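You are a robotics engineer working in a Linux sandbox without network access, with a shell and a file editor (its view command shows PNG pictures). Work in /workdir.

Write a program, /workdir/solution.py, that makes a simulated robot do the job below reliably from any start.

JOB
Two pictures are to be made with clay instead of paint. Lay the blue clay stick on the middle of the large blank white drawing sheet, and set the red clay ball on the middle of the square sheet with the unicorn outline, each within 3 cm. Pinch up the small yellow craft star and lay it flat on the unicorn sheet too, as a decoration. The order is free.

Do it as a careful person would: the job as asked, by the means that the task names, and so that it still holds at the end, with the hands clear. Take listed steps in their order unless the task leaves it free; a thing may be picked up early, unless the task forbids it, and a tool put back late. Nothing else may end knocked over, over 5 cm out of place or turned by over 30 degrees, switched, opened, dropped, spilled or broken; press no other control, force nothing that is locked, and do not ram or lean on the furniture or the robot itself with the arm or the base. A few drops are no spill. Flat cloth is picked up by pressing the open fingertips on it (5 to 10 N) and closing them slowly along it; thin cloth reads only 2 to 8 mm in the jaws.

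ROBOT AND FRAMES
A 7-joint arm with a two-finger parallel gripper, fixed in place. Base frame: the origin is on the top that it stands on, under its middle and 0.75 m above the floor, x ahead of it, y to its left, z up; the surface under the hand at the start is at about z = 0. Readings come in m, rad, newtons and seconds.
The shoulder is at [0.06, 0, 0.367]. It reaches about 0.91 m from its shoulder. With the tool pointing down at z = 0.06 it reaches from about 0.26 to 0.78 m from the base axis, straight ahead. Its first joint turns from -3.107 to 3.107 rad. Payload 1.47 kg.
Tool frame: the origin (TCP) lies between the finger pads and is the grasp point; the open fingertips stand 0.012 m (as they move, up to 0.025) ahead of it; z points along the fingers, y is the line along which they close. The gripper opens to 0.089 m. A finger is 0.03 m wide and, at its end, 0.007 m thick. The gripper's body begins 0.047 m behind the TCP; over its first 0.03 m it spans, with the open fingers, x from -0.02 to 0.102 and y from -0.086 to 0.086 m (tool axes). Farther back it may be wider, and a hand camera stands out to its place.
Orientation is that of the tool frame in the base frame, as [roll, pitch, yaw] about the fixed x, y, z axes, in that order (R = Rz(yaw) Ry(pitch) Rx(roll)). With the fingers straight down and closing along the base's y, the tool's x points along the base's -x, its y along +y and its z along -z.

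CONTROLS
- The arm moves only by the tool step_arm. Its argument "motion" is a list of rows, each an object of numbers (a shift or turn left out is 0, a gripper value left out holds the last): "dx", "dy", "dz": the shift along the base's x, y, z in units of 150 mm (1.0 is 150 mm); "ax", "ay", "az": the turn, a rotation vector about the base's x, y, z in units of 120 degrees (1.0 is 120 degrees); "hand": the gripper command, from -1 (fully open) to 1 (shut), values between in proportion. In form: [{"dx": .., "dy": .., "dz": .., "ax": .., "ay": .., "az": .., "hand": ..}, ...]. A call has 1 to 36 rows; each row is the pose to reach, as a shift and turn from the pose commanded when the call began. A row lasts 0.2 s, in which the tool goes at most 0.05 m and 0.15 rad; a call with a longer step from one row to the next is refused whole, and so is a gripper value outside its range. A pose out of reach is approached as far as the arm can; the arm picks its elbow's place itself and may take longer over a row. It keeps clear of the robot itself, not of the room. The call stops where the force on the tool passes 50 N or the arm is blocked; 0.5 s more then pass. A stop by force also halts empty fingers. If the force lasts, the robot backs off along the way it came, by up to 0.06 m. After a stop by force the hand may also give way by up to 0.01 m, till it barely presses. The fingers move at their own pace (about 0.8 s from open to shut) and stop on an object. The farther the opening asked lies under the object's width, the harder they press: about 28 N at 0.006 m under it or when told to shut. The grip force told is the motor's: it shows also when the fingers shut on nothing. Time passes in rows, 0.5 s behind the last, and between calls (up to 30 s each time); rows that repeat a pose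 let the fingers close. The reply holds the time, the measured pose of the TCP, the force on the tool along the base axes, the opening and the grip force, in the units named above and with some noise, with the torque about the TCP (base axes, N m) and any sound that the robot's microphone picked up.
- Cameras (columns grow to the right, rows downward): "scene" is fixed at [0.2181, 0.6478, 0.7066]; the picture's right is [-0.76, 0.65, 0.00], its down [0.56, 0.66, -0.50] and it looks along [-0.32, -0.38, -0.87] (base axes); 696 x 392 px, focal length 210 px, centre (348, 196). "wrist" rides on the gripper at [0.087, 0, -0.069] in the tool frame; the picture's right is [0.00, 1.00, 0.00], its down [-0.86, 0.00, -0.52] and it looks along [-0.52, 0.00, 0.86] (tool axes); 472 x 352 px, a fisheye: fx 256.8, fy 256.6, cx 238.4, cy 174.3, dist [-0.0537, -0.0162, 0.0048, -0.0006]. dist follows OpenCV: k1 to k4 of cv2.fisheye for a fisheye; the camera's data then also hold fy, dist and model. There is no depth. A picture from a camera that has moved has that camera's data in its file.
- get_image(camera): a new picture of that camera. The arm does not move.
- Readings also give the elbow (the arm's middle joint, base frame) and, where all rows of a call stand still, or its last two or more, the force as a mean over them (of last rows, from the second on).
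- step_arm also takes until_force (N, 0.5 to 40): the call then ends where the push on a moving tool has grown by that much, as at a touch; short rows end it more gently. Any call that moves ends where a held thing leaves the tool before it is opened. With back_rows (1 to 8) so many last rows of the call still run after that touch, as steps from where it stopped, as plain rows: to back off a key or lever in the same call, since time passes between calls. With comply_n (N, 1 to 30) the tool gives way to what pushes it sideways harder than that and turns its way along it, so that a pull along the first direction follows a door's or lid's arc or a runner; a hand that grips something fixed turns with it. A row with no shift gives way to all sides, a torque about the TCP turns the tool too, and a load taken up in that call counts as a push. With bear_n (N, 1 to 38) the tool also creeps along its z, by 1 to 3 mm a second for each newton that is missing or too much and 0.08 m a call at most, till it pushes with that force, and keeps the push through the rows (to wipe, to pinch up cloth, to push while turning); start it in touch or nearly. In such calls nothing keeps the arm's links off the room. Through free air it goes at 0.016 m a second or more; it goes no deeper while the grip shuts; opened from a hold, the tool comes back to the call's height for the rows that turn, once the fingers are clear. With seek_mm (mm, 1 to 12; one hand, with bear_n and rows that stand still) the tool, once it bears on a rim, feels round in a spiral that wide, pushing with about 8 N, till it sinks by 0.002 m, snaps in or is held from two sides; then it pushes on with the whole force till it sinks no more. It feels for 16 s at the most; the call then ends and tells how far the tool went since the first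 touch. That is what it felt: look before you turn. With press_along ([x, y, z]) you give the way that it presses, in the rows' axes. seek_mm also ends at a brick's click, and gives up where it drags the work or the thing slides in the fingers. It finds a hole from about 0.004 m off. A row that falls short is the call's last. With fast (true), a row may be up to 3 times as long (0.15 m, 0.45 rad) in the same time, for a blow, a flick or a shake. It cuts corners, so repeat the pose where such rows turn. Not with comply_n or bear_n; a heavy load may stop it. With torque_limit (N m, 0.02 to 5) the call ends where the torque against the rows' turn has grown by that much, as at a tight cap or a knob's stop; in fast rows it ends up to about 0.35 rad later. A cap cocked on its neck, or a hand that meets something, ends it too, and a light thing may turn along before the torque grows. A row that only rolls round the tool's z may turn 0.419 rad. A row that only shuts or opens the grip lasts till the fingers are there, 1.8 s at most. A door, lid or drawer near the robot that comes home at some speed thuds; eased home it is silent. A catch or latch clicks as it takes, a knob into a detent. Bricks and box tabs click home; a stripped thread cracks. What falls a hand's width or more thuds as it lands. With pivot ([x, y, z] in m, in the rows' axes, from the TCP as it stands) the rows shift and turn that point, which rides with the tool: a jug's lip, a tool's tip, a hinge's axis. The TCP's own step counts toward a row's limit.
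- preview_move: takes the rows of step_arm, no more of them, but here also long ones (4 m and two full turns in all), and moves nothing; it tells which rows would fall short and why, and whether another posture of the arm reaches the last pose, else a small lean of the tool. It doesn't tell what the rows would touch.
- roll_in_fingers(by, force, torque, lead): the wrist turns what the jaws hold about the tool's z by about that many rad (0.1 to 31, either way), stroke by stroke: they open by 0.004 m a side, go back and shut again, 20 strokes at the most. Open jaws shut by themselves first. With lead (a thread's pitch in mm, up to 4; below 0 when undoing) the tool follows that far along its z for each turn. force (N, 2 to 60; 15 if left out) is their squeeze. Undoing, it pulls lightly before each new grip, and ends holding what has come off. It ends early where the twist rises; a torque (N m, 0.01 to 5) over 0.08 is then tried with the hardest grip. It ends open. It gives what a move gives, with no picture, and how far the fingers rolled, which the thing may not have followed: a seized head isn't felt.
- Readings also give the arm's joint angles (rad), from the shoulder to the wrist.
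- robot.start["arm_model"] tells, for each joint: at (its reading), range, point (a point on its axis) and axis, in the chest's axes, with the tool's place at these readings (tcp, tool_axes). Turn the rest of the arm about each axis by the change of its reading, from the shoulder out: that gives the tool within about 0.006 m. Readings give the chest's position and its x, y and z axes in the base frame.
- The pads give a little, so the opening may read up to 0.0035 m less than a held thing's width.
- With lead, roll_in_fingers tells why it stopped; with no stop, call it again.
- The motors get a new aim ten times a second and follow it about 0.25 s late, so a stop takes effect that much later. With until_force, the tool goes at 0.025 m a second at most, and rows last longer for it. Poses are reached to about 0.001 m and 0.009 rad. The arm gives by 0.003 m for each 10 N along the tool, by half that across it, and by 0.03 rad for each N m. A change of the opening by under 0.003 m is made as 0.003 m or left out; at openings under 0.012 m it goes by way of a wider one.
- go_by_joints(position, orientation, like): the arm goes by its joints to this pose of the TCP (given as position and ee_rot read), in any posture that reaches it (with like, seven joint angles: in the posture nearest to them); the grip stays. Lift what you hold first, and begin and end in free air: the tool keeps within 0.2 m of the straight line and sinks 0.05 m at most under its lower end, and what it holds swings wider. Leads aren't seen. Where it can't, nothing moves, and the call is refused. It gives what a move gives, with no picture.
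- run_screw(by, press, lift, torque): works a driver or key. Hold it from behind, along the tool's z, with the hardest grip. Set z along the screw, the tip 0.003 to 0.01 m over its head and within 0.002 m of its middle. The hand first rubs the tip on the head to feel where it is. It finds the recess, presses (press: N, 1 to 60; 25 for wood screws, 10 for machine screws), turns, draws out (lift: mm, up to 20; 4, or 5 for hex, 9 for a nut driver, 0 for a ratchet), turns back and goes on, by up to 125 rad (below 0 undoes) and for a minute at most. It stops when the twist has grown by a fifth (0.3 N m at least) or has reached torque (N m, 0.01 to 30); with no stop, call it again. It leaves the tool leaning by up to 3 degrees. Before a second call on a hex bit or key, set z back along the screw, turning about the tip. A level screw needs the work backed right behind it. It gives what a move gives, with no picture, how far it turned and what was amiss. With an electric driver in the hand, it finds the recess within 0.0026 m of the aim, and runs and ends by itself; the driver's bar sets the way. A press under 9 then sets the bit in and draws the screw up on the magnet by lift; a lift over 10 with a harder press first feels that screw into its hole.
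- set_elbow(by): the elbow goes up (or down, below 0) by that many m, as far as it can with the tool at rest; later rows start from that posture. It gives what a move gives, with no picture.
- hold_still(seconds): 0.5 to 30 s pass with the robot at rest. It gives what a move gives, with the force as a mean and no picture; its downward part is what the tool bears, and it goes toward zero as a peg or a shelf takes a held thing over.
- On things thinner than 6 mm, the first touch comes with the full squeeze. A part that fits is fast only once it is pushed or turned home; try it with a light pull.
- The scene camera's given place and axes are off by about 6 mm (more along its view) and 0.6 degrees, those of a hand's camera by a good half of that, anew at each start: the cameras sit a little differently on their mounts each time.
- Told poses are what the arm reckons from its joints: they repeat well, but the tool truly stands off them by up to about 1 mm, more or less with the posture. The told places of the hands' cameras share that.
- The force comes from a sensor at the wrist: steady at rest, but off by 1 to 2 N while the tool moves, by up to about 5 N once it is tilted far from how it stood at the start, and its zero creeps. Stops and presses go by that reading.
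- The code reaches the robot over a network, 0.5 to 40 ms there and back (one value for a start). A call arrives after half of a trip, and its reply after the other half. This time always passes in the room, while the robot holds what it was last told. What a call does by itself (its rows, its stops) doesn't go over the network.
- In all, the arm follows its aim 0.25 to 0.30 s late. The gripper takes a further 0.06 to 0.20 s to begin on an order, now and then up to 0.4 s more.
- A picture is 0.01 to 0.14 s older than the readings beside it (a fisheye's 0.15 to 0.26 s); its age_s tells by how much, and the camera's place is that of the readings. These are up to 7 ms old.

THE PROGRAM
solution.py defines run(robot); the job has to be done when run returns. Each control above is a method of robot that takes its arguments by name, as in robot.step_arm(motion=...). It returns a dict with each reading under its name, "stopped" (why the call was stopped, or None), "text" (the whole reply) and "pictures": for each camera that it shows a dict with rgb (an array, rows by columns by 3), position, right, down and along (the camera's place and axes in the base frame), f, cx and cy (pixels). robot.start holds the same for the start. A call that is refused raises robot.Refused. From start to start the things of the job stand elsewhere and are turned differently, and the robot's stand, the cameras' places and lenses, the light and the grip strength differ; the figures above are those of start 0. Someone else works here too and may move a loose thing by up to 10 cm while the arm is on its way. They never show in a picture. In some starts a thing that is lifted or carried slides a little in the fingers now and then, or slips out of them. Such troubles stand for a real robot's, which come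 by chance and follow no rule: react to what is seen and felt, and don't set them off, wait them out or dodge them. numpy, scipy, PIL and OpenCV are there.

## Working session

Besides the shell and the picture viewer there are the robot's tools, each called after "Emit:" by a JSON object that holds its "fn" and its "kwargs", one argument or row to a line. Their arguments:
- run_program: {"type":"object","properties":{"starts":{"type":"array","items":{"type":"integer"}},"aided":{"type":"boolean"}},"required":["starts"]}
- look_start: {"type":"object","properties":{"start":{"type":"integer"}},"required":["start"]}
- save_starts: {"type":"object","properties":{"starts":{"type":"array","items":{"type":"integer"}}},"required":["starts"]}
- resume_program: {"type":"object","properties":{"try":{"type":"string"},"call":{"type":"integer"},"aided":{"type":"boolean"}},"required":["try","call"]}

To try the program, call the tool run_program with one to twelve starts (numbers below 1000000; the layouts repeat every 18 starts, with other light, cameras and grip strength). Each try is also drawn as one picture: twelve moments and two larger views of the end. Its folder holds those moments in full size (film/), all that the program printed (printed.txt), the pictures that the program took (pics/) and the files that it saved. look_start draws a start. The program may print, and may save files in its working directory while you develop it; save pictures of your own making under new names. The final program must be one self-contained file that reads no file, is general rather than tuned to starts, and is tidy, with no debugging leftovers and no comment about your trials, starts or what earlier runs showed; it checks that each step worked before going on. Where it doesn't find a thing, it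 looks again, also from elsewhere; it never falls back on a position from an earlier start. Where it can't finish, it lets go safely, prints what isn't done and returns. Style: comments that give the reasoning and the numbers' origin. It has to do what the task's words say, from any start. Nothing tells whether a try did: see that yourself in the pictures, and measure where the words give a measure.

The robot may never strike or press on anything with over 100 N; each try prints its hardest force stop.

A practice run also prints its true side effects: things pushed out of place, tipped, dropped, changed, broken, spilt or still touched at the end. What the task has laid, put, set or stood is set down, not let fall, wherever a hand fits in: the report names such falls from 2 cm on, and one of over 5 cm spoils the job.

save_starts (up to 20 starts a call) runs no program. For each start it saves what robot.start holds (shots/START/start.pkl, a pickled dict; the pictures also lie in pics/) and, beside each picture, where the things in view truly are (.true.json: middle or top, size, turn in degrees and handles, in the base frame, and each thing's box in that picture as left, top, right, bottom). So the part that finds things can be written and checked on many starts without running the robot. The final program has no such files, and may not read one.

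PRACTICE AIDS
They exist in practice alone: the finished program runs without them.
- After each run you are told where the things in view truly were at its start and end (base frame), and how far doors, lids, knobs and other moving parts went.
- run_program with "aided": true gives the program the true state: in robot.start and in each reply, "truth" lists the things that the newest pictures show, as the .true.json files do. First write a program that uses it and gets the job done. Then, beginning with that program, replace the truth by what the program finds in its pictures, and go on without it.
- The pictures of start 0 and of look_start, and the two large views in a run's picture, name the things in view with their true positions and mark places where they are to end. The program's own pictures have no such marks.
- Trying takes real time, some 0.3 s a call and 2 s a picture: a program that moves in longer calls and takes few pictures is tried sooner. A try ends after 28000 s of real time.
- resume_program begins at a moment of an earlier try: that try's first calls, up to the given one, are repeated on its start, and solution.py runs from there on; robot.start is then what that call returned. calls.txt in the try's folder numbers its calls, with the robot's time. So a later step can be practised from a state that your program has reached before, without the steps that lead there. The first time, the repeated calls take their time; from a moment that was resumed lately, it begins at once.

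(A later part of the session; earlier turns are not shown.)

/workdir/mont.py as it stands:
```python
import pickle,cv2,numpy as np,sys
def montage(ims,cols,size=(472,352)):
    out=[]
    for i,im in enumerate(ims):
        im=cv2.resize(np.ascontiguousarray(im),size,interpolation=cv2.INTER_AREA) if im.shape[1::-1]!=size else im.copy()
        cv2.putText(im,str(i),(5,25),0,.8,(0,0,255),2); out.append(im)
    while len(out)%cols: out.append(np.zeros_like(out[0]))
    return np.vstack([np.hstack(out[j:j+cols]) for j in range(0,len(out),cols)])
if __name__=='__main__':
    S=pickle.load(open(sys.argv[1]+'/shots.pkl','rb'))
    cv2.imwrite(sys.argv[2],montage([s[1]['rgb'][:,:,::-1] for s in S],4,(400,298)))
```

```bash
cd /workdir; grep -v '^move' runs/004_start0/printed.txt | grep -v 'grip 0.03[56]' | cut -c1-200; python3 - <<'E'
import pickle,cv2
from mont import montage
S=pickle.load(open('runs/004_start0/shots.pkl','rb'))
cv2.imwrite('viz/a.png',montage([s[1]['rgb'][130:290,156:316,::-1] for s in S],8,(200,200)))
E
```

```text
<class 'list'>
grip 0.023 [0.508, 0.2407, 0.0272] [0.2, 0.2, 0.3] 0.0232 0.1 None
grip 0.019 [0.508, 0.2407, 0.0272] [0.0, 0.1, 0.1] 0.0192 0.0 None
   TRUTH {'name': 'clay ball', 'centre': [0.51, 0.24, 0.021], 'corners': [[0.518, 0.246, 0.023], [0.504, 0.247, 0.023], [0.503, 0.235, 0.02], [0.515, 0.232, 0.024]], 'top_z': 0.029}
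still 0.0192 0.2
grip 0.022 [0.5091, 0.2405, 0.027] [-0.1, 0.0, -0.2] 0.022 0.1 None
grip 0.018 [0.5091, 0.2405, 0.027] [-0.1, 0.1, -0.1] 0.0184 1.3 None
   TRUTH {'name': 'clay ball', 'centre': [0.512, 0.241, 0.021], 'corners': [[0.513, 0.25, 0.021], [0.502, 0.243, 0.02], [0.51, 0.232, 0.018], [0.521, 0.239, 0.023]], 'top_z': 0.029}
still 0.0184 0.7
grip 0.021500000000000002 [0.5088, 0.2408, 0.0265] [0.1, -0.1, 0.0] 0.0216 0.1 None
grip 0.0175 [0.5088, 0.2408, 0.0265] [-0.1, 0.0, 0.0] 0.018 1.3 None
   TRUTH {'name': 'clay ball', 'centre': [0.513, 0.242, 0.022], 'corners': [[0.514, 0.251, 0.021], [0.503, 0.244, 0.021], [0.51, 0.233, 0.018], [0.522, 0.24, 0.023]], 'top_z': 0.03}
still 0.018 1.4
grip 0.021 [0.5089, 0.2412, 0.0273] [-0.2, 0.0, -0.1] 0.0208 0.0 None
grip 0.017 [0.5089, 0.2412, 0.0273] [-0.1, -0.2, 0.1] 0.0164 4.0 None
   TRUTH {'name': 'clay ball', 'centre': [0.513, 0.242, 0.021], 'corners': [[0.515, 0.252, 0.02], [0.503, 0.244, 0.02], [0.511, 0.234, 0.017], [0.522, 0.241, 0.022]], 'top_z': 0.029}
still 0.016 4.0
grip 0.0205 [0.5092, 0.2407, 0.0267] [-0.1, -0.1, 0.0] 0.02 0.1 None
grip 0.0165 [0.5093, 0.2409, 0.028] [0.0, -0.1, 0.1] 0.0168 2.1 None
   TRUTH {'name': 'clay ball', 'centre': [0.513, 0.242, 0.02], 'corners': [[0.514, 0.251, 0.019], [0.503, 0.244, 0.019], [0.506, 0.234, 0.019], [0.522, 0.24, 0.021]], 'top_z': 0.028}
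still 0.0168 2.2
grip 0.02 [0.509, 0.2416, 0.027] [0.1, -0.2, 0.0] 0.02 0.1 None
grip 0.016 [0.509, 0.2416, 0.027] [-0.2, -0.3, 0.0] 0.0168 2.1 None
   TRUTH {'name': 'clay ball', 'centre': [0.513, 0.242, 0.021], 'corners': [[0.515, 0.251, 0.02], [0.504, 0.243, 0.02], [0.511, 0.233, 0.018], [0.523, 0.24, 0.023]], 'top_z': 0.03}
still 0.0168 2.3
   TRUTH {'name': 'clay ball', 'centre': [0.514, 0.242, 0.008], 'corners': [[0.515, 0.251, 0.008], [0.504, 0.243, 0.007], [0.512, 0.233, 0.005], [0.523, 0.24, 0.01]], 'top_z': 0.016}
grip 0.024 [0.2826, 0.467, 0.0275] [0.0, -0.2, 0.2] 0.0236 0.1 None
grip 0.02 [0.2826, 0.467, 0.0275] [-0.3, -0.2, 0.2] 0.02 0.4 None
   TRUTH {'name': 'clay stick', 'centre': [0.284, 0.467, 0.017], 'corners': [[0.313, 0.488, 0.017], [0.298, 0.5, 0.017], [0.255, 0.446, 0.017], [0.27, 0.434, 0.017]], 'top_z': 0.021}
still 0.02 0.6
grip 0.0235 [0.2837, 0.4669, 0.0271] [-0.1, -0.1, 0.1] 0.0228 0.0 None
grip 0.0195 [0.2836, 0.4669, 0.0271] [-0.3, 0.1, 0.3] 0.0196 2.0 None
   TRUTH {'name': 'clay stick', 'centre': [0.283, 0.465, 0.017], 'corners': [[0.313, 0.486, 0.017], [0.298, 0.499, 0.017], [0.254, 0.444, 0.018], [0.269, 0.432, 0.018]], 'top_z': 0.022}
still 0.0196 1.6
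grip 0.023 [0.283, 0.4678, 0.0272] [-0.3, -0.1, 0.1] 0.0228 0.0 None
grip 0.019 [0.283, 0.4678, 0.0272] [-0.2, 0.0, 0.5] 0.0196 2.6 None
   TRUTH {'name': 'clay stick', 'centre': [0.283, 0.464, 0.017], 'corners': [[0.313, 0.485, 0.017], [0.298, 0.497, 0.017], [0.254, 0.443, 0.017], [0.269, 0.431, 0.017]], 'top_z': 0.022}
still 0.0196 2.2
grip 0.0225 [0.283, 0.4672, 0.027] [-0.4, 0.1, 0.1] 0.0224 0.0 None
grip 0.0185 [0.2831, 0.4672, 0.0271] [-0.4, 0.0, 0.7] 0.0184 12.1 None
   TRUTH {'name': 'clay stick', 'centre': [0.283, 0.465, 0.005], 'corners': [[0.313, 0.487, 0.005], [0.297, 0.499, 0.005], [0.253, 0.444, 0.005], [0.268, 0.432, 0.005]], 'top_z': 0.01}
still 0.018 0.0
   TRUTH {'name': 'clay stick', 'centre': [0.283, 0.465, 0.005], 'corners': [[0.313, 0.487, 0.005], [0.297, 0.499, 0.005], [0.253, 0.444, 0.005], [0.268, 0.432, 0.005]], 'top_z': 0.01}
STAR 0 0 0.021
grip 0.028 [0.5547, 0.0608, 0.0253] [0.0, 0.7, 1.7] 0.0284 0.2 None
grip 0.021 [0.555, 0.0608, 0.0254] [-1.0, 0.4, 3.3] 0.0244 18.4 None
   TRUTH {'name': 'craft star', 'centre': [0.554, 0.062, 0.017], 'size': [0.026, 0.024, 0.006], 'yaw': 157.0, 'tilt': 0, 'foot_top_z': [0.014, 0.019]}
   TRUTH {'name': 'craft star', 'centre': [0.555, 0.062, 0.003], 'size': [0.026, 0.024, 0.006], 'yaw': 157.0, 'tilt': 0, 'foot_top_z': [0.0, 0.006]}
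STAR 18 0 0.021
grip 0.028 [0.5556, 0.0615, 0.0253] [0.2, 0.0, 1.3] 0.028 0.4 None
grip 0.021 [0.5552, 0.062, 0.0254] [-0.8, -0.2, 3.2] 0.0256 16.6 None
   TRUTH {'name': 'craft star', 'centre': [0.556, 0.062, 0.017], 'size': [0.026, 0.024, 0.006], 'yaw': 157.0, 'tilt': 0, 'foot_top_z': [0.014, 0.019]}
   TRUTH {'name': 'craft star', 'centre': [0.556, 0.062, 0.003], 'size': [0.026, 0.024, 0.006], 'yaw': 157.0, 'tilt': 0, 'foot_top_z': [0.0, 0.006]}
STAR 0 0.0005 0.021
grip 0.028 [0.5555, 0.0624, 0.0252] [-0.4, 0.5, 1.0] 0.028 0.0 None
grip 0.021 [0.5556, 0.0622, 0.0253] [-0.2, 0.4, 0.5] 0.0244 17.6 None
   TRUTH {'name': 'craft star', 'centre': [0.556, 0.063, 0.017], 'size': [0.026, 0.024, 0.006], 'yaw': 157.0, 'tilt': 0, 'foot_top_z': [0.014, 0.02]}
   TRUTH {'name': 'craft star', 'centre': [0.557, 0.063, 0.003], 'size': [0.026, 0.024, 0.006], 'yaw': 157.0, 'tilt': 0, 'foot_top_z': [0.0, 0.006]}
STAR 0 0.0005 0.018
grip 0.028 [0.5571, 0.0624, 0.0253] [-0.1, 1.0, 1.4] 0.028 0.3 None
grip 0.018 [0.557, 0.0621, 0.0255] [-0.3, 0.4, 0.6] 0.0244 24.0 None
   TRUTH {'name': 'craft star', 'centre': [0.556, 0.065, 0.017], 'size': [0.026, 0.024, 0.006], 'yaw': 157.0, 'tilt': 0, 'foot_top_z': [0.014, 0.02]}
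   TRUTH {'name': 'craft star', 'centre': [0.557, 0.064, 0.003], 'size': [0.026, 0.024, 0.006], 'yaw': 157.0, 'tilt': 0, 'foot_top_z': [0.0, 0.006]}
STAR 18 0.0005 0.018
grip 0.028 [0.5574, 0.0639, 0.0252] [-0.1, -0.1, 1.7] 0.028 0.2 None
grip 0.018 [0.5573, 0.0639, 0.0253] [-0.2, 0.3, 0.5] 0.0256 27.0 None
   TRUTH {'name': 'craft star', 'centre': [0.556, 0.064, 0.017], 'size': [0.026, 0.024, 0.006], 'yaw': 158.0, 'tilt': 0, 'foot_top_z': [0.014, 0.02]}
   TRUTH {'name': 'craft star', 'centre': [0.558, 0.064, 0.003], 'size': [0.026, 0.024, 0.006], 'yaw': 158.0, 'tilt': 0, 'foot_top_z': [0.0, 0.006]}
STAR 36 0 0.018
grip 0.028 [0.5578, 0.0649, 0.0255] [-0.7, 1.2, 1.7] 0.028 0.4 None
grip 0.018 [0.5578, 0.0643, 0.0254] [-0.9, 0.2, 3.0] 0.0244 24.6 None
   TRUTH {'name': 'craft star', 'centre': [0.559, 0.063, 0.017], 'size': [0.026, 0.024, 0.006], 'yaw': 158.0, 'tilt': 0, 'foot_top_z': [0.014, 0.02]}
   TRUTH {'name': 'craft star', 'centre': [0.56, 0.064, 0.003], 'size': [0.026, 0.024, 0.006], 'yaw': 158.0, 'tilt': 0, 'foot_top_z': [0.0, 0.006]}
```

View /workdir/viz/a.png

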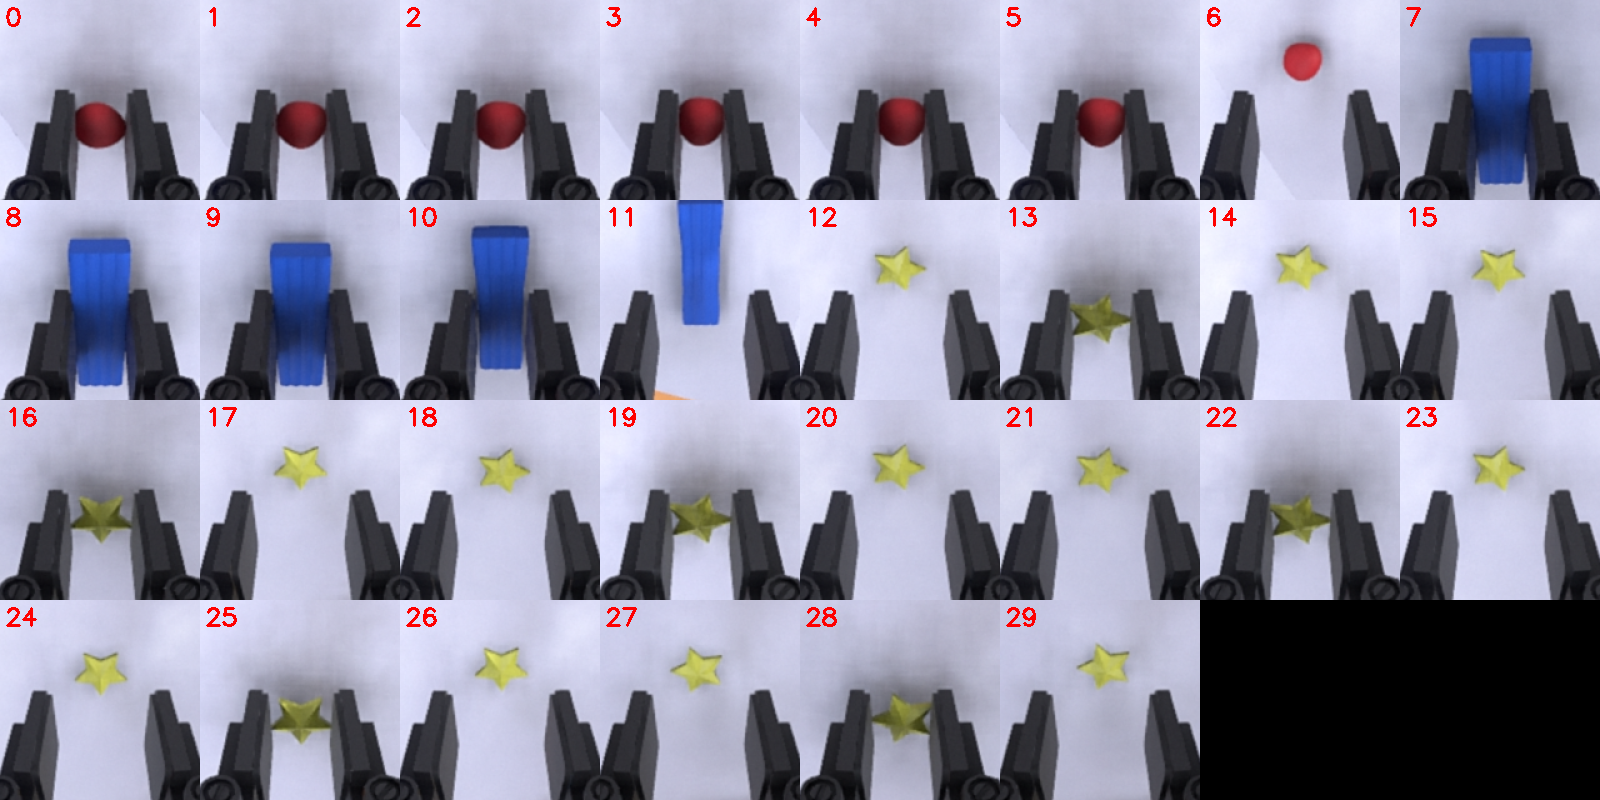

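```bash
cd /workdir; cp exp_head.py exp_head_old.py; cat > solution.py <<'E'
import numpy as np, pickle
from scipy.spatial.transform import Rotation as Rot
def H(w): return float(np.clip(1-2*w/0.089,-1,1))
def R_(yaw,tilt=0): return Rot.from_euler('z',yaw).as_matrix()@np.diag([1.,-1.,-1.])@Rot.from_euler('y',tilt).as_matrix()
CAM=np.array([0.087,0,-0.069])
class A:
    def __init__(s,r): s.r=r; s.last=r.start; s.shots=[]
    def pose(s): return np.array(s.last['position']),Rot.from_euler('xyz',s.last['ee_rot']).as_matrix()
    def move(s,p,R,hand=None,step=0.04,**k):
        p0,R0=s.pose(); d=np.array(p)-p0; w=Rot.from_matrix(R@R0.T).as_rotvec()
        n=int(max(np.linalg.norm(d)/step,np.linalg.norm(w)/0.13))+1
        rows=[]
        for i in list(range(1,n+1))+[n]:
            f=i/n
            row=dict(zip(('dx','dy','dz','ax','ay','az'),map(float,np.r_[d*f/0.15,w*f/np.radians(120)])))
            if hand is not None: row['hand']=hand
            rows.append(row)
        s.last=s.r.step_arm(motion=rows,**k)
        if s.last['stopped'] or np.linalg.norm(np.array(s.last['position'])-p)>0.004: print('move',np.round(p,4),s.last['position'],s.last['stopped'])
    def snap(s,tag,c='wrist'):
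        r=s.r.get_image(camera=c); s.shots.append((tag,r['pictures'][c],r.get('truth'),s.last))
    def view(s,xy,h,tw,tag,tilt=0.5):
        R=R_(np.arctan2(xy[1],xy[0])+tw,tilt)
        s.move(np.r_[xy[:2],h]-R@CAM,R,hand=-1); s.snap(tag)
def run(robot):
    a=A(robot)
    a.shots.append(('scene',robot.start['pictures']['scene'],robot.start['truth'],None))
    a.shots.append(('start',robot.start['pictures']['wrist'],robot.start['truth'],None))
    p,R=a.pose()
    a.move([p[0],p[1],0.30],R)
    az=np.arctan2(p[1],p[0])
    a.last=robot.go_by_joints(position=[0.45*np.cos(az),0.45*np.sin(az),0.30],orientation=list(Rot.from_matrix(R_(az)).as_euler('xyz')),like=[az,0,0,2.2,0,1.0,0])
    for d in (0,30,60,90):
        az=np.radians(d); a.view([0.52*np.cos(az),0.52*np.sin(az)],0.38,0,'survey')
    def T(n):
        for sh in a.shots[::-1]:
            for t in sh[2]:
                if t['name']==n and t['centre'][2]<(0.005 if n=='craft star' else 0.011): return t
    c=T('drawing sheet')['centre']
    a.view(c,0.26,0,'blank'); a.view(c,0.21,0.7,'blank'); a.view(c,0.21,-0.7,'blank')
    c=T('unicorn outline sheet')['centre']
    a.view(c,0.24,0,'unicorn'); a.view(c,0.21,0.7,'unicorn')
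    rng=np.random.default_rng()
    for n in ('clay stick','clay ball','craft star'):
        c=T(n)['centre']
        yaw=np.arctan2(c[1],c[0])+rng.uniform(-.6,.6)
        a.move([c[0]+rng.normal()*.005,c[1]+rng.normal()*.005,0.09],R_(yaw),hand=H(0.044)); a.snap(n)
        c=T(n)['centre']
        a.move([c[0],c[1],0.052],R_(yaw)); a.snap(n)
        a.move([c[0],c[1],0.09],R_(yaw))
    print(a.last['joint angles'])
    pickle.dump(a.shots,open('shots.pkl','wb'))
E
```

```text
(no output)
```

Emit:
{"fn": "run_program", "kwargs": {
  "starts": [1,10,3,8,12,13],
  "aided": true
}}

```text
start 1: the program ran to its end; ended at 37 s after 35 calls; force stops 0; side effects: none; picture: runs/005_start1/film.png
truly, at the start (base frame, m): clay stick middle [0.283, 0.467, 0.005]; drawing sheet middle [0.099, 0.58, 0.0], its own corners [[0.147, 0.405, 0.0], [0.281, 0.567, 0.0], [0.051, 0.756, 0.0], [-0.082, 0.594, 0.0]], 100% lying open; clay ball middle [0.509, 0.241, 0.008]; unicorn outline sheet middle [0.368, 0.311, 0.0], its own corners [[0.219, 0.303, 0.001], [0.375, 0.163, 0.0], [0.516, 0.319, 0.0], [0.36, 0.46, 0.0]], 100% lying open; craft star middle [0.55, 0.006, 0.003], turned 131.0 degrees; pencil tin lid middle [0.503, -0.148, 0.017], turned to -0.0 degrees (shut 0.0, open 115.0); pencil tin middle [0.506, -0.145, 0.008], turned -45.0 degrees; small rolling pin middle [0.404, -0.218, 0.015], turned -42.0 degrees; eraser middle [0.658, -0.021, 0.006], turned -45.0 degrees; clay ball middle [0.291, -0.203, 0.012]; clay ball middle [0.267, -0.225, 0.013]; rubber stamp middle [0.665, -0.268, 0.039], turned -35.0 degrees; clay ball middle [0.247, -0.252, 0.013]; modelling board middle [0.318, -0.297, 0.003], turned -43.0 degrees; sharpener switch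 middle [0.465, -0.422, 0.102], slid to 0.0 (shut 0.0, open 0.012); craft star middle [0.576, -0.339, 0.007], turned 29.0 degrees
truly, at the end (base frame, m): clay stick middle [0.283, 0.467, 0.005]; drawing sheet middle [0.099, 0.58, 0.0], its own corners [[0.147, 0.405, 0.0], [0.281, 0.567, 0.0], [0.051, 0.756, 0.0], [-0.082, 0.594, 0.0]], 100% lying open; clay ball middle [0.509, 0.241, 0.008]; unicorn outline sheet middle [0.368, 0.311, 0.0], its own corners [[0.219, 0.303, 0.001], [0.375, 0.163, 0.0], [0.516, 0.319, 0.0], [0.36, 0.46, 0.0]], 100% lying open; craft star middle [0.623, -0.057, 0.003], turned 136.0 degrees; eraser middle [0.658, -0.021, 0.006], turned -45.0 degrees; pencil tin lid middle [0.503, -0.148, 0.017], turned to -0.0 degrees (shut 0.0, open 115.0); pencil tin middle [0.506, -0.145, 0.008], turned -45.0 degrees; small rolling pin middle [0.404, -0.218, 0.015], turned -42.0 degrees; rainbow outline sheet middle [0.796, -0.138, 0.0], its own corners [[0.647, -0.132, 0.0], [0.79, -0.286, 0.0], [0.944, -0.143, 0.0], [0.801, 0.011, 0.0]], 100% lying open; rubber stamp middle [0.665, -0.268, 0.039], turned -35.0 degrees; clay ball middle [0.291, -0.203, 0.012]; craft star middle [0.576, -0.339, 0.007], turned 29.0 degrees; clay ball middle [0.267, -0.225, 0.013]; craft star middle [0.607, -0.355, 0.007], turned -8.0 degrees; craft star middle [0.552, -0.363, 0.007], turned 66.0 degrees
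truly, parts that move: pencil tin lid turns from 0 (shut) to 115 (open) degrees: -0 at the start, -0 to -0 on the way, -0 at the end; sharpener switch slides from 0 (shut) to 12 (open) mm: 0 at the start, 0 to 0 on the way, 0 at the end
[0.504, 1.072, -0.876, 1.503, -2.227, -1.012, 2.251]

start 10: the program ran to its end; ended at 38 s after 35 calls; force stops 0; side effects: none; picture: runs/005_start10/film.png
truly, at the start (base frame, m): clay stick middle [0.283, 0.467, 0.005]; drawing sheet middle [0.099, 0.58, 0.0], its own corners [[0.147, 0.405, 0.0], [0.281, 0.567, 0.0], [0.051, 0.756, 0.0], [-0.082, 0.594, 0.0]], 100% lying open; clay ball middle [0.509, 0.241, 0.008]; unicorn outline sheet middle [0.368, 0.311, 0.0], its own corners [[0.219, 0.303, 0.001], [0.375, 0.163, 0.0], [0.516, 0.319, 0.0], [0.36, 0.46, 0.0]], 100% lying open; craft star middle [0.44, 0.196, 0.003], turned 179.0 degrees; pale paper sheet middle [0.141, 0.233, 0.0], its own corners [[0.105, 0.055, 0.001], [0.297, 0.14, 0.001], [0.176, 0.411, 0.0], [-0.016, 0.326, 0.0]], 100% lying open; paper sheet middle [0.146, 0.202, 0.0], its own corners [[0.114, 0.023, 0.0], [0.304, 0.112, 0.0], [0.179, 0.381, 0.0], [-0.012, 0.292, 0.0]], 100% lying open; paper sheet middle [0.044, 0.216, 0.001], its own corners [[0.058, 0.034, 0.0], [0.22, 0.168, 0.001], [0.03, 0.395, 0.008], [-0.131, 0.263, 0.001]], 100% lying open; artificial succulent middle [-0.135, 0.38, 0.087], turned -45.0 degrees; pencil middle [-0.096, 0.523, 0.003], turned 130.0 degrees; paper sheet middle [0.076, 0.146, 0.001], its own corners [[-0.052, 0.017, 0.0], [0.155, -0.018, 0.0], [0.205, 0.274, 0.001], [-0.002, 0.31, 0.001]], 100% lying open; paper sheet middle [-0.017, 0.187, 0.0], its own corners [[-0.011,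 0.006, 0.0], [0.156, 0.132, 0.001], [-0.023, 0.369, 0.0], [-0.191, 0.242, 0.0]], 100% lying open
truly, at the end (base frame, m): clay stick middle [0.283, 0.467, 0.005]; drawing sheet middle [0.099, 0.58, 0.0], its own corners [[0.147, 0.405, 0.0], [0.281, 0.567, 0.0], [0.051, 0.756, 0.0], [-0.082, 0.594, 0.0]], 100% lying open; clay ball middle [0.509, 0.241, 0.008]; unicorn outline sheet middle [0.368, 0.311, 0.0], its own corners [[0.219, 0.303, 0.001], [0.375, 0.163, 0.0], [0.516, 0.319, 0.0], [0.36, 0.46, 0.0]], 100% lying open; craft star middle [0.44, 0.196, 0.003], turned 179.0 degrees; paper sheet middle [0.146, 0.202, 0.0], its own corners [[0.114, 0.023, 0.0], [0.304, 0.112, 0.0], [0.179, 0.381, 0.0], [-0.012, 0.292, 0.0]], 100% lying open; pale paper sheet middle [0.141, 0.233, 0.0], its own corners [[0.105, 0.055, 0.001], [0.297, 0.14, 0.001], [0.176, 0.411, 0.0], [-0.016, 0.326, 0.0]], 100% lying open; eraser middle [0.658, -0.021, 0.006], turned -45.0 degrees; pencil tin lid middle [0.503, -0.148, 0.017], turned to -0.0 degrees (shut 0.0, open 115.0); pencil tin middle [0.506, -0.145, 0.008], turned -45.0 degrees; paper sheet middle [0.076, 0.146, 0.001], its own corners [[-0.052, 0.017, 0.0], [0.155, -0.018, 0.0], [0.205, 0.274, 0.001], [-0.002, 0.31, 0.001]], 100% lying open; paper sheet middle [0.044, 0.216, 0.001], its own corners [[0.058, 0.034, 0.0], [0.22, 0.168, 0.001], [0.03, 0.395, 0.008], [-0.131, 0.263, 0.001]], 100% lying open; small rolling pin middle [0.404, -0.218, 0.015], turned -42.0 degrees; clay ball middle [0.291, -0.203, 0.012]
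truly, parts that move: pencil tin lid turns from 0 (shut) to 115 (open) degrees: -0 at the start, -0 to -0 on the way, -0 at the end
[1.073, 0.911, -0.902, 1.854, -2.201, -0.878, 2.923]

start 3: the program ran to its end; ended at 39 s after 35 calls; force stops 0; side effects: none; picture: runs/005_start3/film.png
truly, at the start (base frame, m): clay stick middle [0.177, 0.502, 0.005]; drawing sheet middle [-0.007, 0.616, 0.0], its own corners [[0.041, 0.44, 0.0], [0.175, 0.602, 0.0], [-0.054, 0.791, 0.0], [-0.188, 0.629, 0.0]], 100% lying open; clay ball middle [0.403, 0.276, 0.008]; unicorn outline sheet middle [0.262, 0.346, 0.0], its own corners [[0.113, 0.339, 0.001], [0.269, 0.198, 0.0], [0.41, 0.354, 0.0], [0.254, 0.495, 0.0]], 100% lying open; craft star middle [0.57, 0.061, 0.003], turned 62.0 degrees; eraser middle [0.552, 0.014, 0.006], turned -45.0 degrees; pencil tin lid middle [0.397, -0.112, 0.017], turned to -0.0 degrees (shut 0.0, open 115.0); pencil tin middle [0.4, -0.11, 0.008], turned -45.0 degrees; rainbow outline sheet middle [0.689, -0.103, 0.0], its own corners [[0.541, -0.097, 0.0], [0.684, -0.251, 0.0], [0.838, -0.108, 0.0], [0.695, 0.046, 0.0]], 100% lying open; rubber stamp middle [0.559, -0.233, 0.039], turned -35.0 degrees; small rolling pin middle [0.298, -0.183, 0.015], turned -42.0 degrees
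truly, at the end (base frame, m): clay stick middle [0.177, 0.502, 0.005]; drawing sheet middle [-0.007, 0.616, 0.0], its own corners [[0.041, 0.44, 0.0], [0.175, 0.602, 0.0], [-0.054, 0.791, 0.0], [-0.188, 0.629, 0.0]], 100% lying open; unicorn outline sheet middle [0.262, 0.346, 0.0], its own corners [[0.113, 0.339, 0.001], [0.269, 0.198, 0.0], [0.41, 0.354, 0.0], [0.254, 0.495, 0.0]], 100% lying open; craft star middle [0.57, 0.061, 0.003], turned 62.0 degrees; eraser middle [0.552, 0.014, 0.006], turned -45.0 degrees; rainbow outline sheet middle [0.689, -0.103, 0.0], its own corners [[0.541, -0.097, 0.0], [0.684, -0.251, 0.0], [0.838, -0.108, 0.0], [0.695, 0.046, 0.0]], 100% lying open; pencil tin lid middle [0.397, -0.112, 0.017], turned to -0.0 degrees (shut 0.0, open 115.0); pencil tin middle [0.4, -0.11, 0.008], turned -45.0 degrees; rubber stamp middle [0.559, -0.233, 0.039], turned -35.0 degrees; small rolling pin middle [0.298, -0.183, 0.015], turned -42.0 degrees; craft star middle [0.47, -0.304, 0.007], turned 29.0 degrees; craft star middle [0.5, -0.32, 0.007], turned -8.0 degrees; craft star middle [0.475, -0.331, 0.007], turned 140.0 degrees; shallow dish middle [0.474, -0.332, 0.009], turned -45.0 degrees; craft star middle [0.445, -0.328, 0.007], turned 66.0 degrees; index card middle [0.785, -0.29, 0.001], turned 35.0 degrees
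truly, parts that move: pencil tin lid turns from 0 (shut) to 115 (open) degrees: -0 at the start, -0 to -0 on the way, -0 at the end
[0.665, 1.293, -1.141, 1.375, -1.939, -1.223, 3.042]

start 8: the program ran to its end; ended at 37 s after 35 calls; force stops 0; side effects: none; picture: runs/005_start8/film.png
truly, at the start (base frame, m): clay stick middle [0.283, 0.467, 0.005]; drawing sheet middle [0.099, 0.58, 0.0], its own corners [[0.147, 0.405, 0.0], [0.281, 0.567, 0.0], [0.051, 0.756, 0.0], [-0.082, 0.594, 0.0]], 100% lying open; clay ball middle [0.509, 0.241, 0.008]; unicorn outline sheet middle [0.368, 0.311, 0.0], its own corners [[0.219, 0.303, 0.001], [0.375, 0.163, 0.0], [0.516, 0.319, 0.0], [0.36, 0.46, 0.0]], 100% lying open; craft star middle [0.515, 0.062, 0.003], turned -52.0 degrees; paper sheet middle [0.146, 0.202, 0.0], its own corners [[0.114, 0.023, 0.0], [0.304, 0.112, 0.0], [0.179, 0.381, 0.0], [-0.012, 0.292, 0.0]], 100% lying open; eraser middle [0.658, -0.021, 0.006], turned -45.0 degrees; pale paper sheet middle [0.141, 0.233, 0.0], its own corners [[0.105, 0.055, 0.001], [0.297, 0.14, 0.001], [0.176, 0.411, 0.0], [-0.016, 0.326, 0.0]], 100% lying open
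truly, at the end (base frame, m): clay stick middle [0.283, 0.467, 0.005]; drawing sheet middle [0.099, 0.58, 0.0], its own corners [[0.147, 0.405, 0.0], [0.281, 0.567, 0.0], [0.051, 0.756, 0.0], [-0.082, 0.594, 0.0]], 100% lying open; clay ball middle [0.509, 0.241, 0.008]; unicorn outline sheet middle [0.368, 0.311, 0.0], its own corners [[0.219, 0.303, 0.001], [0.375, 0.163, 0.0], [0.516, 0.319, 0.0], [0.36, 0.46, 0.0]], 100% lying open; craft star middle [0.515, 0.062, 0.003], turned -52.0 degrees; eraser middle [0.658, -0.021, 0.006], turned -45.0 degrees; pencil tin lid middle [0.503, -0.148, 0.017], turned to -0.0 degrees (shut 0.0, open 115.0); pencil tin middle [0.506, -0.145, 0.008], turned -45.0 degrees; small rolling pin middle [0.404, -0.218, 0.015], turned -42.0 degrees; clay ball middle [0.291, -0.203, 0.012]; rainbow outline sheet middle [0.796, -0.138, 0.0], its own corners [[0.647, -0.132, 0.0], [0.79, -0.286, 0.0], [0.944, -0.143, 0.0], [0.801, 0.011, 0.0]], 100% lying open; rubber stamp middle [0.665, -0.268, 0.039], turned -35.0 degrees; clay ball middle [0.267, -0.225, 0.013]; paper sheet middle [0.146, 0.202, 0.0], its own corners [[0.114, 0.023, 0.0], [0.304, 0.112, 0.0], [0.179, 0.381, 0.0], [-0.012, 0.292, 0.0]], 100% lying open; craft star middle [0.576, -0.339, 0.007], turned 29.0 degrees; modelling board middle [0.318, -0.297, 0.003], turned -43.0 degrees
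truly, parts that move: pencil tin lid turns from 0 (shut) to 115 (open) degrees: -0 at the start, -0 to -0 on the way, -0 at the end
[0.613, 0.925, -0.77, 1.677, -2.332, -0.881, 2.133]

start 12: the program ran to its end; ended at 40 s after 35 calls; force stops 0; side effects: none; picture: runs/005_start12/film.png
truly, at the start (base frame, m): clay stick middle [0.177, 0.502, 0.005]; drawing sheet middle [-0.007, 0.616, 0.0], its own corners [[0.041, 0.44, 0.0], [0.175, 0.602, 0.0], [-0.054, 0.791, 0.0], [-0.188, 0.629, 0.0]], 100% lying open; clay ball middle [0.403, 0.276, 0.008]; unicorn outline sheet middle [0.262, 0.346, 0.0], its own corners [[0.113, 0.339, 0.001], [0.269, 0.198, 0.0], [0.41, 0.354, 0.0], [0.254, 0.495, 0.0]], 100% lying open; craft star middle [0.454, 0.283, 0.003], turned 161.0 degrees; pale paper sheet middle [0.035, 0.268, 0.0], its own corners [[-0.001, 0.09, 0.001], [0.191, 0.175, 0.001], [0.07, 0.447, 0.0], [-0.122, 0.361, 0.0]], 100% lying open; paper sheet middle [0.04, 0.237, 0.0], its own corners [[0.008, 0.058, 0.0], [0.198, 0.147, 0.0], [0.073, 0.416, 0.0], [-0.118, 0.328, 0.0]], 100% lying open; paper sheet middle [-0.062, 0.251, 0.001], its own corners [[-0.048, 0.07, 0.0], [0.114, 0.204, 0.001], [-0.076, 0.431, 0.008], [-0.237, 0.298, 0.001]], 100% lying open; paper sheet middle [-0.03, 0.181, 0.001], its own corners [[-0.158, 0.053, 0.0], [0.049, 0.017, 0.0], [0.099, 0.31, 0.001], [-0.108, 0.345, 0.001]], 100% lying open; paper sheet middle [-0.123, 0.223, 0.0], its own corners [[-0.117, 0.041, 0.0], [0.05, 0.168, 0.001], [-0.129, 0.405, 0.0], [-0.297, 0.278, 0.0]], 100% lying open; artificial succulent middle [-0.241, 0.415, 0.087], turned -45.0 degrees
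truly, at the end (base frame, m): clay stick middle [0.177, 0.502, 0.005]; drawing sheet middle [-0.007, 0.616, 0.0], its own corners [[0.041, 0.44, 0.0], [0.175, 0.602, 0.0], [-0.054, 0.791, 0.0], [-0.188, 0.629, 0.0]], 100% lying open; clay ball middle [0.403, 0.276, 0.008]; unicorn outline sheet middle [0.262, 0.346, 0.0], its own corners [[0.113, 0.339, 0.001], [0.269, 0.198, 0.0], [0.41, 0.354, 0.0], [0.254, 0.495, 0.0]], 100% lying open; craft star middle [0.454, 0.283, 0.003], turned 161.0 degrees; eraser middle [0.552, 0.014, 0.006], turned -45.0 degrees; pencil tin middle [0.4, -0.11, 0.008], turned -45.0 degrees; pencil tin lid middle [0.397, -0.112, 0.017], turned to -0.0 degrees (shut 0.0, open 115.0); paper sheet middle [0.04, 0.237, 0.0], its own corners [[0.008, 0.058, 0.0], [0.198, 0.147, 0.0], [0.073, 0.416, 0.0], [-0.118, 0.328, 0.0]], 100% lying open; pale paper sheet middle [0.035, 0.268, 0.0], its own corners [[-0.001, 0.09, 0.001], [0.191, 0.175, 0.001], [0.07, 0.447, 0.0], [-0.122, 0.361, 0.0]], 100% lying open
truly, parts that move: pencil tin lid turns from 0 (shut) to 115 (open) degrees: -0 at the start, -0 to -0 on the way, -0 at the end
[1.182, 1.121, -0.995, 1.557, -2.093, -1.066, 2.595]

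start 13: the program ran to its end; ended at 38 s after 35 calls; force stops 0; side effects: none; picture: runs/005_start13/film.png
truly, at the start (base frame, m): clay stick middle [0.283, 0.467, 0.005]; drawing sheet middle [0.099, 0.58, 0.0], its own corners [[0.147, 0.405, 0.0], [0.281, 0.567, 0.0], [0.051, 0.756, 0.0], [-0.082, 0.594, 0.0]], 100% lying open; clay ball middle [0.509, 0.241, 0.008]; unicorn outline sheet middle [0.368, 0.311, 0.0], its own corners [[0.219, 0.303, 0.001], [0.375, 0.163, 0.0], [0.516, 0.319, 0.0], [0.36, 0.46, 0.0]], 100% lying open; craft star middle [0.493, 0.193, 0.003], turned 81.0 degrees; pale paper sheet middle [0.141, 0.233, 0.0], its own corners [[0.105, 0.055, 0.001], [0.297, 0.14, 0.001], [0.176, 0.411, 0.0], [-0.016, 0.326, 0.0]], 100% lying open; paper sheet middle [0.146, 0.202, 0.0], its own corners [[0.114, 0.023, 0.0], [0.304, 0.112, 0.0], [0.179, 0.381, 0.0], [-0.012, 0.292, 0.0]], 100% lying open; paper sheet middle [0.044, 0.216, 0.001], its own corners [[0.058, 0.034, 0.0], [0.22, 0.168, 0.001], [0.03, 0.395, 0.008], [-0.131, 0.263, 0.001]], 100% lying open; paper sheet middle [0.076, 0.146, 0.001], its own corners [[-0.052, 0.017, 0.0], [0.155, -0.018, 0.0], [0.205, 0.274, 0.001], [-0.002, 0.31, 0.001]], 100% lying open; pencil middle [-0.096, 0.523, 0.003], turned 130.0 degrees; paper sheet middle [-0.017, 0.187, 0.0], its own corners [[-0.011, 0.006, 0.0], [0.156, 0.132, 0.001], [-0.023, 0.369, 0.0], [-0.191, 0.242, 0.0]], 100% lying open; artificial succulent middle [-0.135, 0.38, 0.087], turned -45.0 degrees
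truly, at the end (base frame, m): clay stick middle [0.283, 0.467, 0.005]; drawing sheet middle [0.099, 0.58, 0.0], its own corners [[0.147, 0.405, 0.0], [0.281, 0.567, 0.0], [0.051, 0.756, 0.0], [-0.082, 0.594, 0.0]], 100% lying open; clay ball middle [0.509, 0.241, 0.008]; unicorn outline sheet middle [0.368, 0.311, 0.0], its own corners [[0.219, 0.303, 0.001], [0.375, 0.163, 0.0], [0.516, 0.319, 0.0], [0.36, 0.46, 0.0]], 100% lying open; craft star middle [0.493, 0.193, 0.003], turned 81.0 degrees; eraser middle [0.658, -0.021, 0.006], turned -45.0 degrees; pencil tin lid middle [0.503, -0.148, 0.017], turned to -0.0 degrees (shut 0.0, open 115.0); pencil tin middle [0.506, -0.145, 0.008], turned -45.0 degrees; paper sheet middle [0.146, 0.202, 0.0], its own corners [[0.114, 0.023, 0.0], [0.304, 0.112, 0.0], [0.179, 0.381, 0.0], [-0.012, 0.292, 0.0]], 100% lying open; pale paper sheet middle [0.141, 0.233, 0.0], its own corners [[0.105, 0.055, 0.001], [0.297, 0.14, 0.001], [0.176, 0.411, 0.0], [-0.016, 0.326, 0.0]], 100% lying open; small rolling pin middle [0.404, -0.218, 0.015], turned -42.0 degrees; paper sheet middle [0.076, 0.146, 0.001], its own corners [[-0.052, 0.017, 0.0], [0.155, -0.018, 0.0], [0.205, 0.274, 0.001], [-0.002, 0.31, 0.001]], 100% lying open
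truly, parts that move: pencil tin lid turns from 0 (shut) to 115 (open) degrees: -0 at the start, -0 to -0 on the way, -0 at the end
[1.148, 1.401, -1.349, 1.665, -1.721, -1.335, 2.131]
```

```bash
cd /workdir; python3 - <<'E'
import pickle
for s in (1,13):
    S=pickle.load(open(f'runs/005_start{s}/shots.pkl','rb'))
    for tag,p,tr,l in S[2:]:
        st=[t['centre'] for t in tr if t['name']=='craft star' and t['centre'][2]<0.005]
        print(tag,l['t'],l['position'],l['joint angles'],st)
E
python3 mont.py runs/005_start1 viz/a.png
```

```text
survey 5.9 [0.4763, -0.0002, 0.278] [-0.044, -0.368, 0.052, 2.77, 0.072, 0.243, -0.054] [[0.55, 0.006, 0.003]]
survey 8.1 [0.4124, 0.2384, 0.2774] [0.347, -0.342, 0.288, 2.738, 0.15, 0.237, -0.023] [[0.55, 0.006, 0.003]]
survey 10.2 [0.2381, 0.4129, 0.2777] [0.684, -0.274, 0.531, 2.656, 0.199, 0.236, 0.007] [[0.55, 0.006, 0.003]]
survey 12.4 [0.0007, 0.4765, 0.2777] [0.967, -0.188, 0.77, 2.559, 0.199, 0.223, 0.007] []
blank 14.2 [0.0923, 0.5374, 0.1572] [1.018, 0.405, 0.377, 2.238, -1.337, 0.115, 1.234] []
blank 16.2 [0.1203, 0.5429, 0.1079] [0.41, 0.867, 0.862, 2.152, -1.098, 0.188, -0.052] []
blank 19.2 [0.0654, 0.5523, 0.1076] [1.325, 0.567, 0.328, 2.051, -1.265, 0.579, 1.979] []
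unicorn 22.1 [0.3361, 0.2824, 0.1382] [0.579, 0.157, 0.105, 2.487, -2.56, 0.003, 2.538] [[0.55, 0.006, 0.003]]
unicorn 24.1 [0.3608, 0.2686, 0.1073] [-0.293, 0.588, 0.808, 2.25, -3.081, -0.188, 2.049] []
clay stick 26.2 [0.2813, 0.4737, 0.0903] [1.489, 1.129, -0.747, 1.243, -2.356, -1.061, 3.002] [[0.55, 0.006, 0.003]]
clay stick 27.1 [0.2833, 0.4667, 0.0521] [1.508, 1.199, -0.78, 1.279, -2.262, -1.009, 2.936] []
clay ball 30.8 [0.5021, 0.233, 0.0901] [0.939, 1.094, -0.848, 1.421, -2.26, -1.035, 2.51] [[0.55, 0.006, 0.003]]
clay ball 31.8 [0.5092, 0.2417, 0.0521] [0.908, 1.187, -0.817, 1.346, -2.211, -1.002, 2.515] [[0.55, 0.006, 0.003]]
craft star 34.9 [0.5459, 0.0151, 0.0897] [0.529, 1.073, -0.888, 1.515, -2.215, -1.021, 2.258] [[0.55, 0.006, 0.003]]
craft star 35.8 [0.5495, 0.0059, 0.0518] [0.471, 1.127, -0.826, 1.496, -2.185, -0.951, 2.232] [[0.596, -0.034, 0.003]]
survey 7.7 [0.477, -0.0008, 0.2777] [0.311, -0.382, -0.375, 2.754, -0.393, 0.264, 0.286] [[0.493, 0.193, 0.003]]
survey 9.8 [0.4125, 0.2387, 0.278] [0.728, -0.333, -0.161, 2.735, -0.295, 0.244, 0.304] [[0.493, 0.193, 0.003]]
survey 12.0 [0.2383, 0.4129, 0.2777] [1.084, -0.243, 0.079, 2.658, -0.176, 0.234, 0.283] [[0.493, 0.193, 0.003]]
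survey 14.1 [0.0001, 0.4764, 0.2774] [1.382, -0.145, 0.321, 2.557, -0.087, 0.229, 0.216] [[0.493, 0.193, 0.003]]
blank 15.8 [0.0918, 0.5378, 0.1579] [1.548, 0.363, -0.152, 2.318, -0.86, -0.059, 0.894] [[0.493, 0.193, 0.003]]
blank 17.8 [0.1214, 0.5428, 0.1076] [0.468, 0.813, 0.805, 2.169, -0.965, 0.143, -0.14] [[0.493, 0.193, 0.003]]
blank 21.0 [0.0657, 0.5514, 0.1075] [1.991, 0.565, -0.393, 2.117, -0.798, 0.286, 1.73] [[0.493, 0.193, 0.003]]
unicorn 23.8 [0.3352, 0.2834, 0.1384] [0.908, 0.164, -0.176, 2.459, -2.73, -0.019, 2.773] [[0.493, 0.193, 0.003]]
unicorn 25.8 [0.3603, 0.2684, 0.1068] [-0.304, 0.595, 0.813, 2.251, -3.081, -0.187, 2.037] [[0.493, 0.193, 0.003]]
clay stick 28.5 [0.2741, 0.4698, 0.0908] [1.747, 1.543, -1.457, 1.351, -1.632, -1.468, 3.065] [[0.493, 0.193, 0.003]]
clay stick 29.4 [0.2842, 0.4665, 0.051] [1.705, 1.552, -1.358, 1.337, -1.635, -1.37, 3.042] [[0.493, 0.193, 0.003]]
clay ball 32.9 [0.5046, 0.2338, 0.0893] [1.126, 1.443, -1.353, 1.468, -1.724, -1.37, 2.409] [[0.493, 0.193, 0.003]]
clay ball 33.8 [0.5088, 0.2414, 0.0529] [1.094, 1.497, -1.304, 1.393, -1.693, -1.325, 2.457] [[0.493, 0.193, 0.003]]
craft star 35.9 [0.4912, 0.1946, 0.09] [1.152, 1.401, -1.347, 1.663, -1.723, -1.335, 2.128] [[0.493, 0.193, 0.003]]
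craft star 36.8 [0.493, 0.1931, 0.0515] [1.126, 1.445, -1.285, 1.642, -1.679, -1.278, 2.128] [[0.493, 0.193, 0.003]]
```

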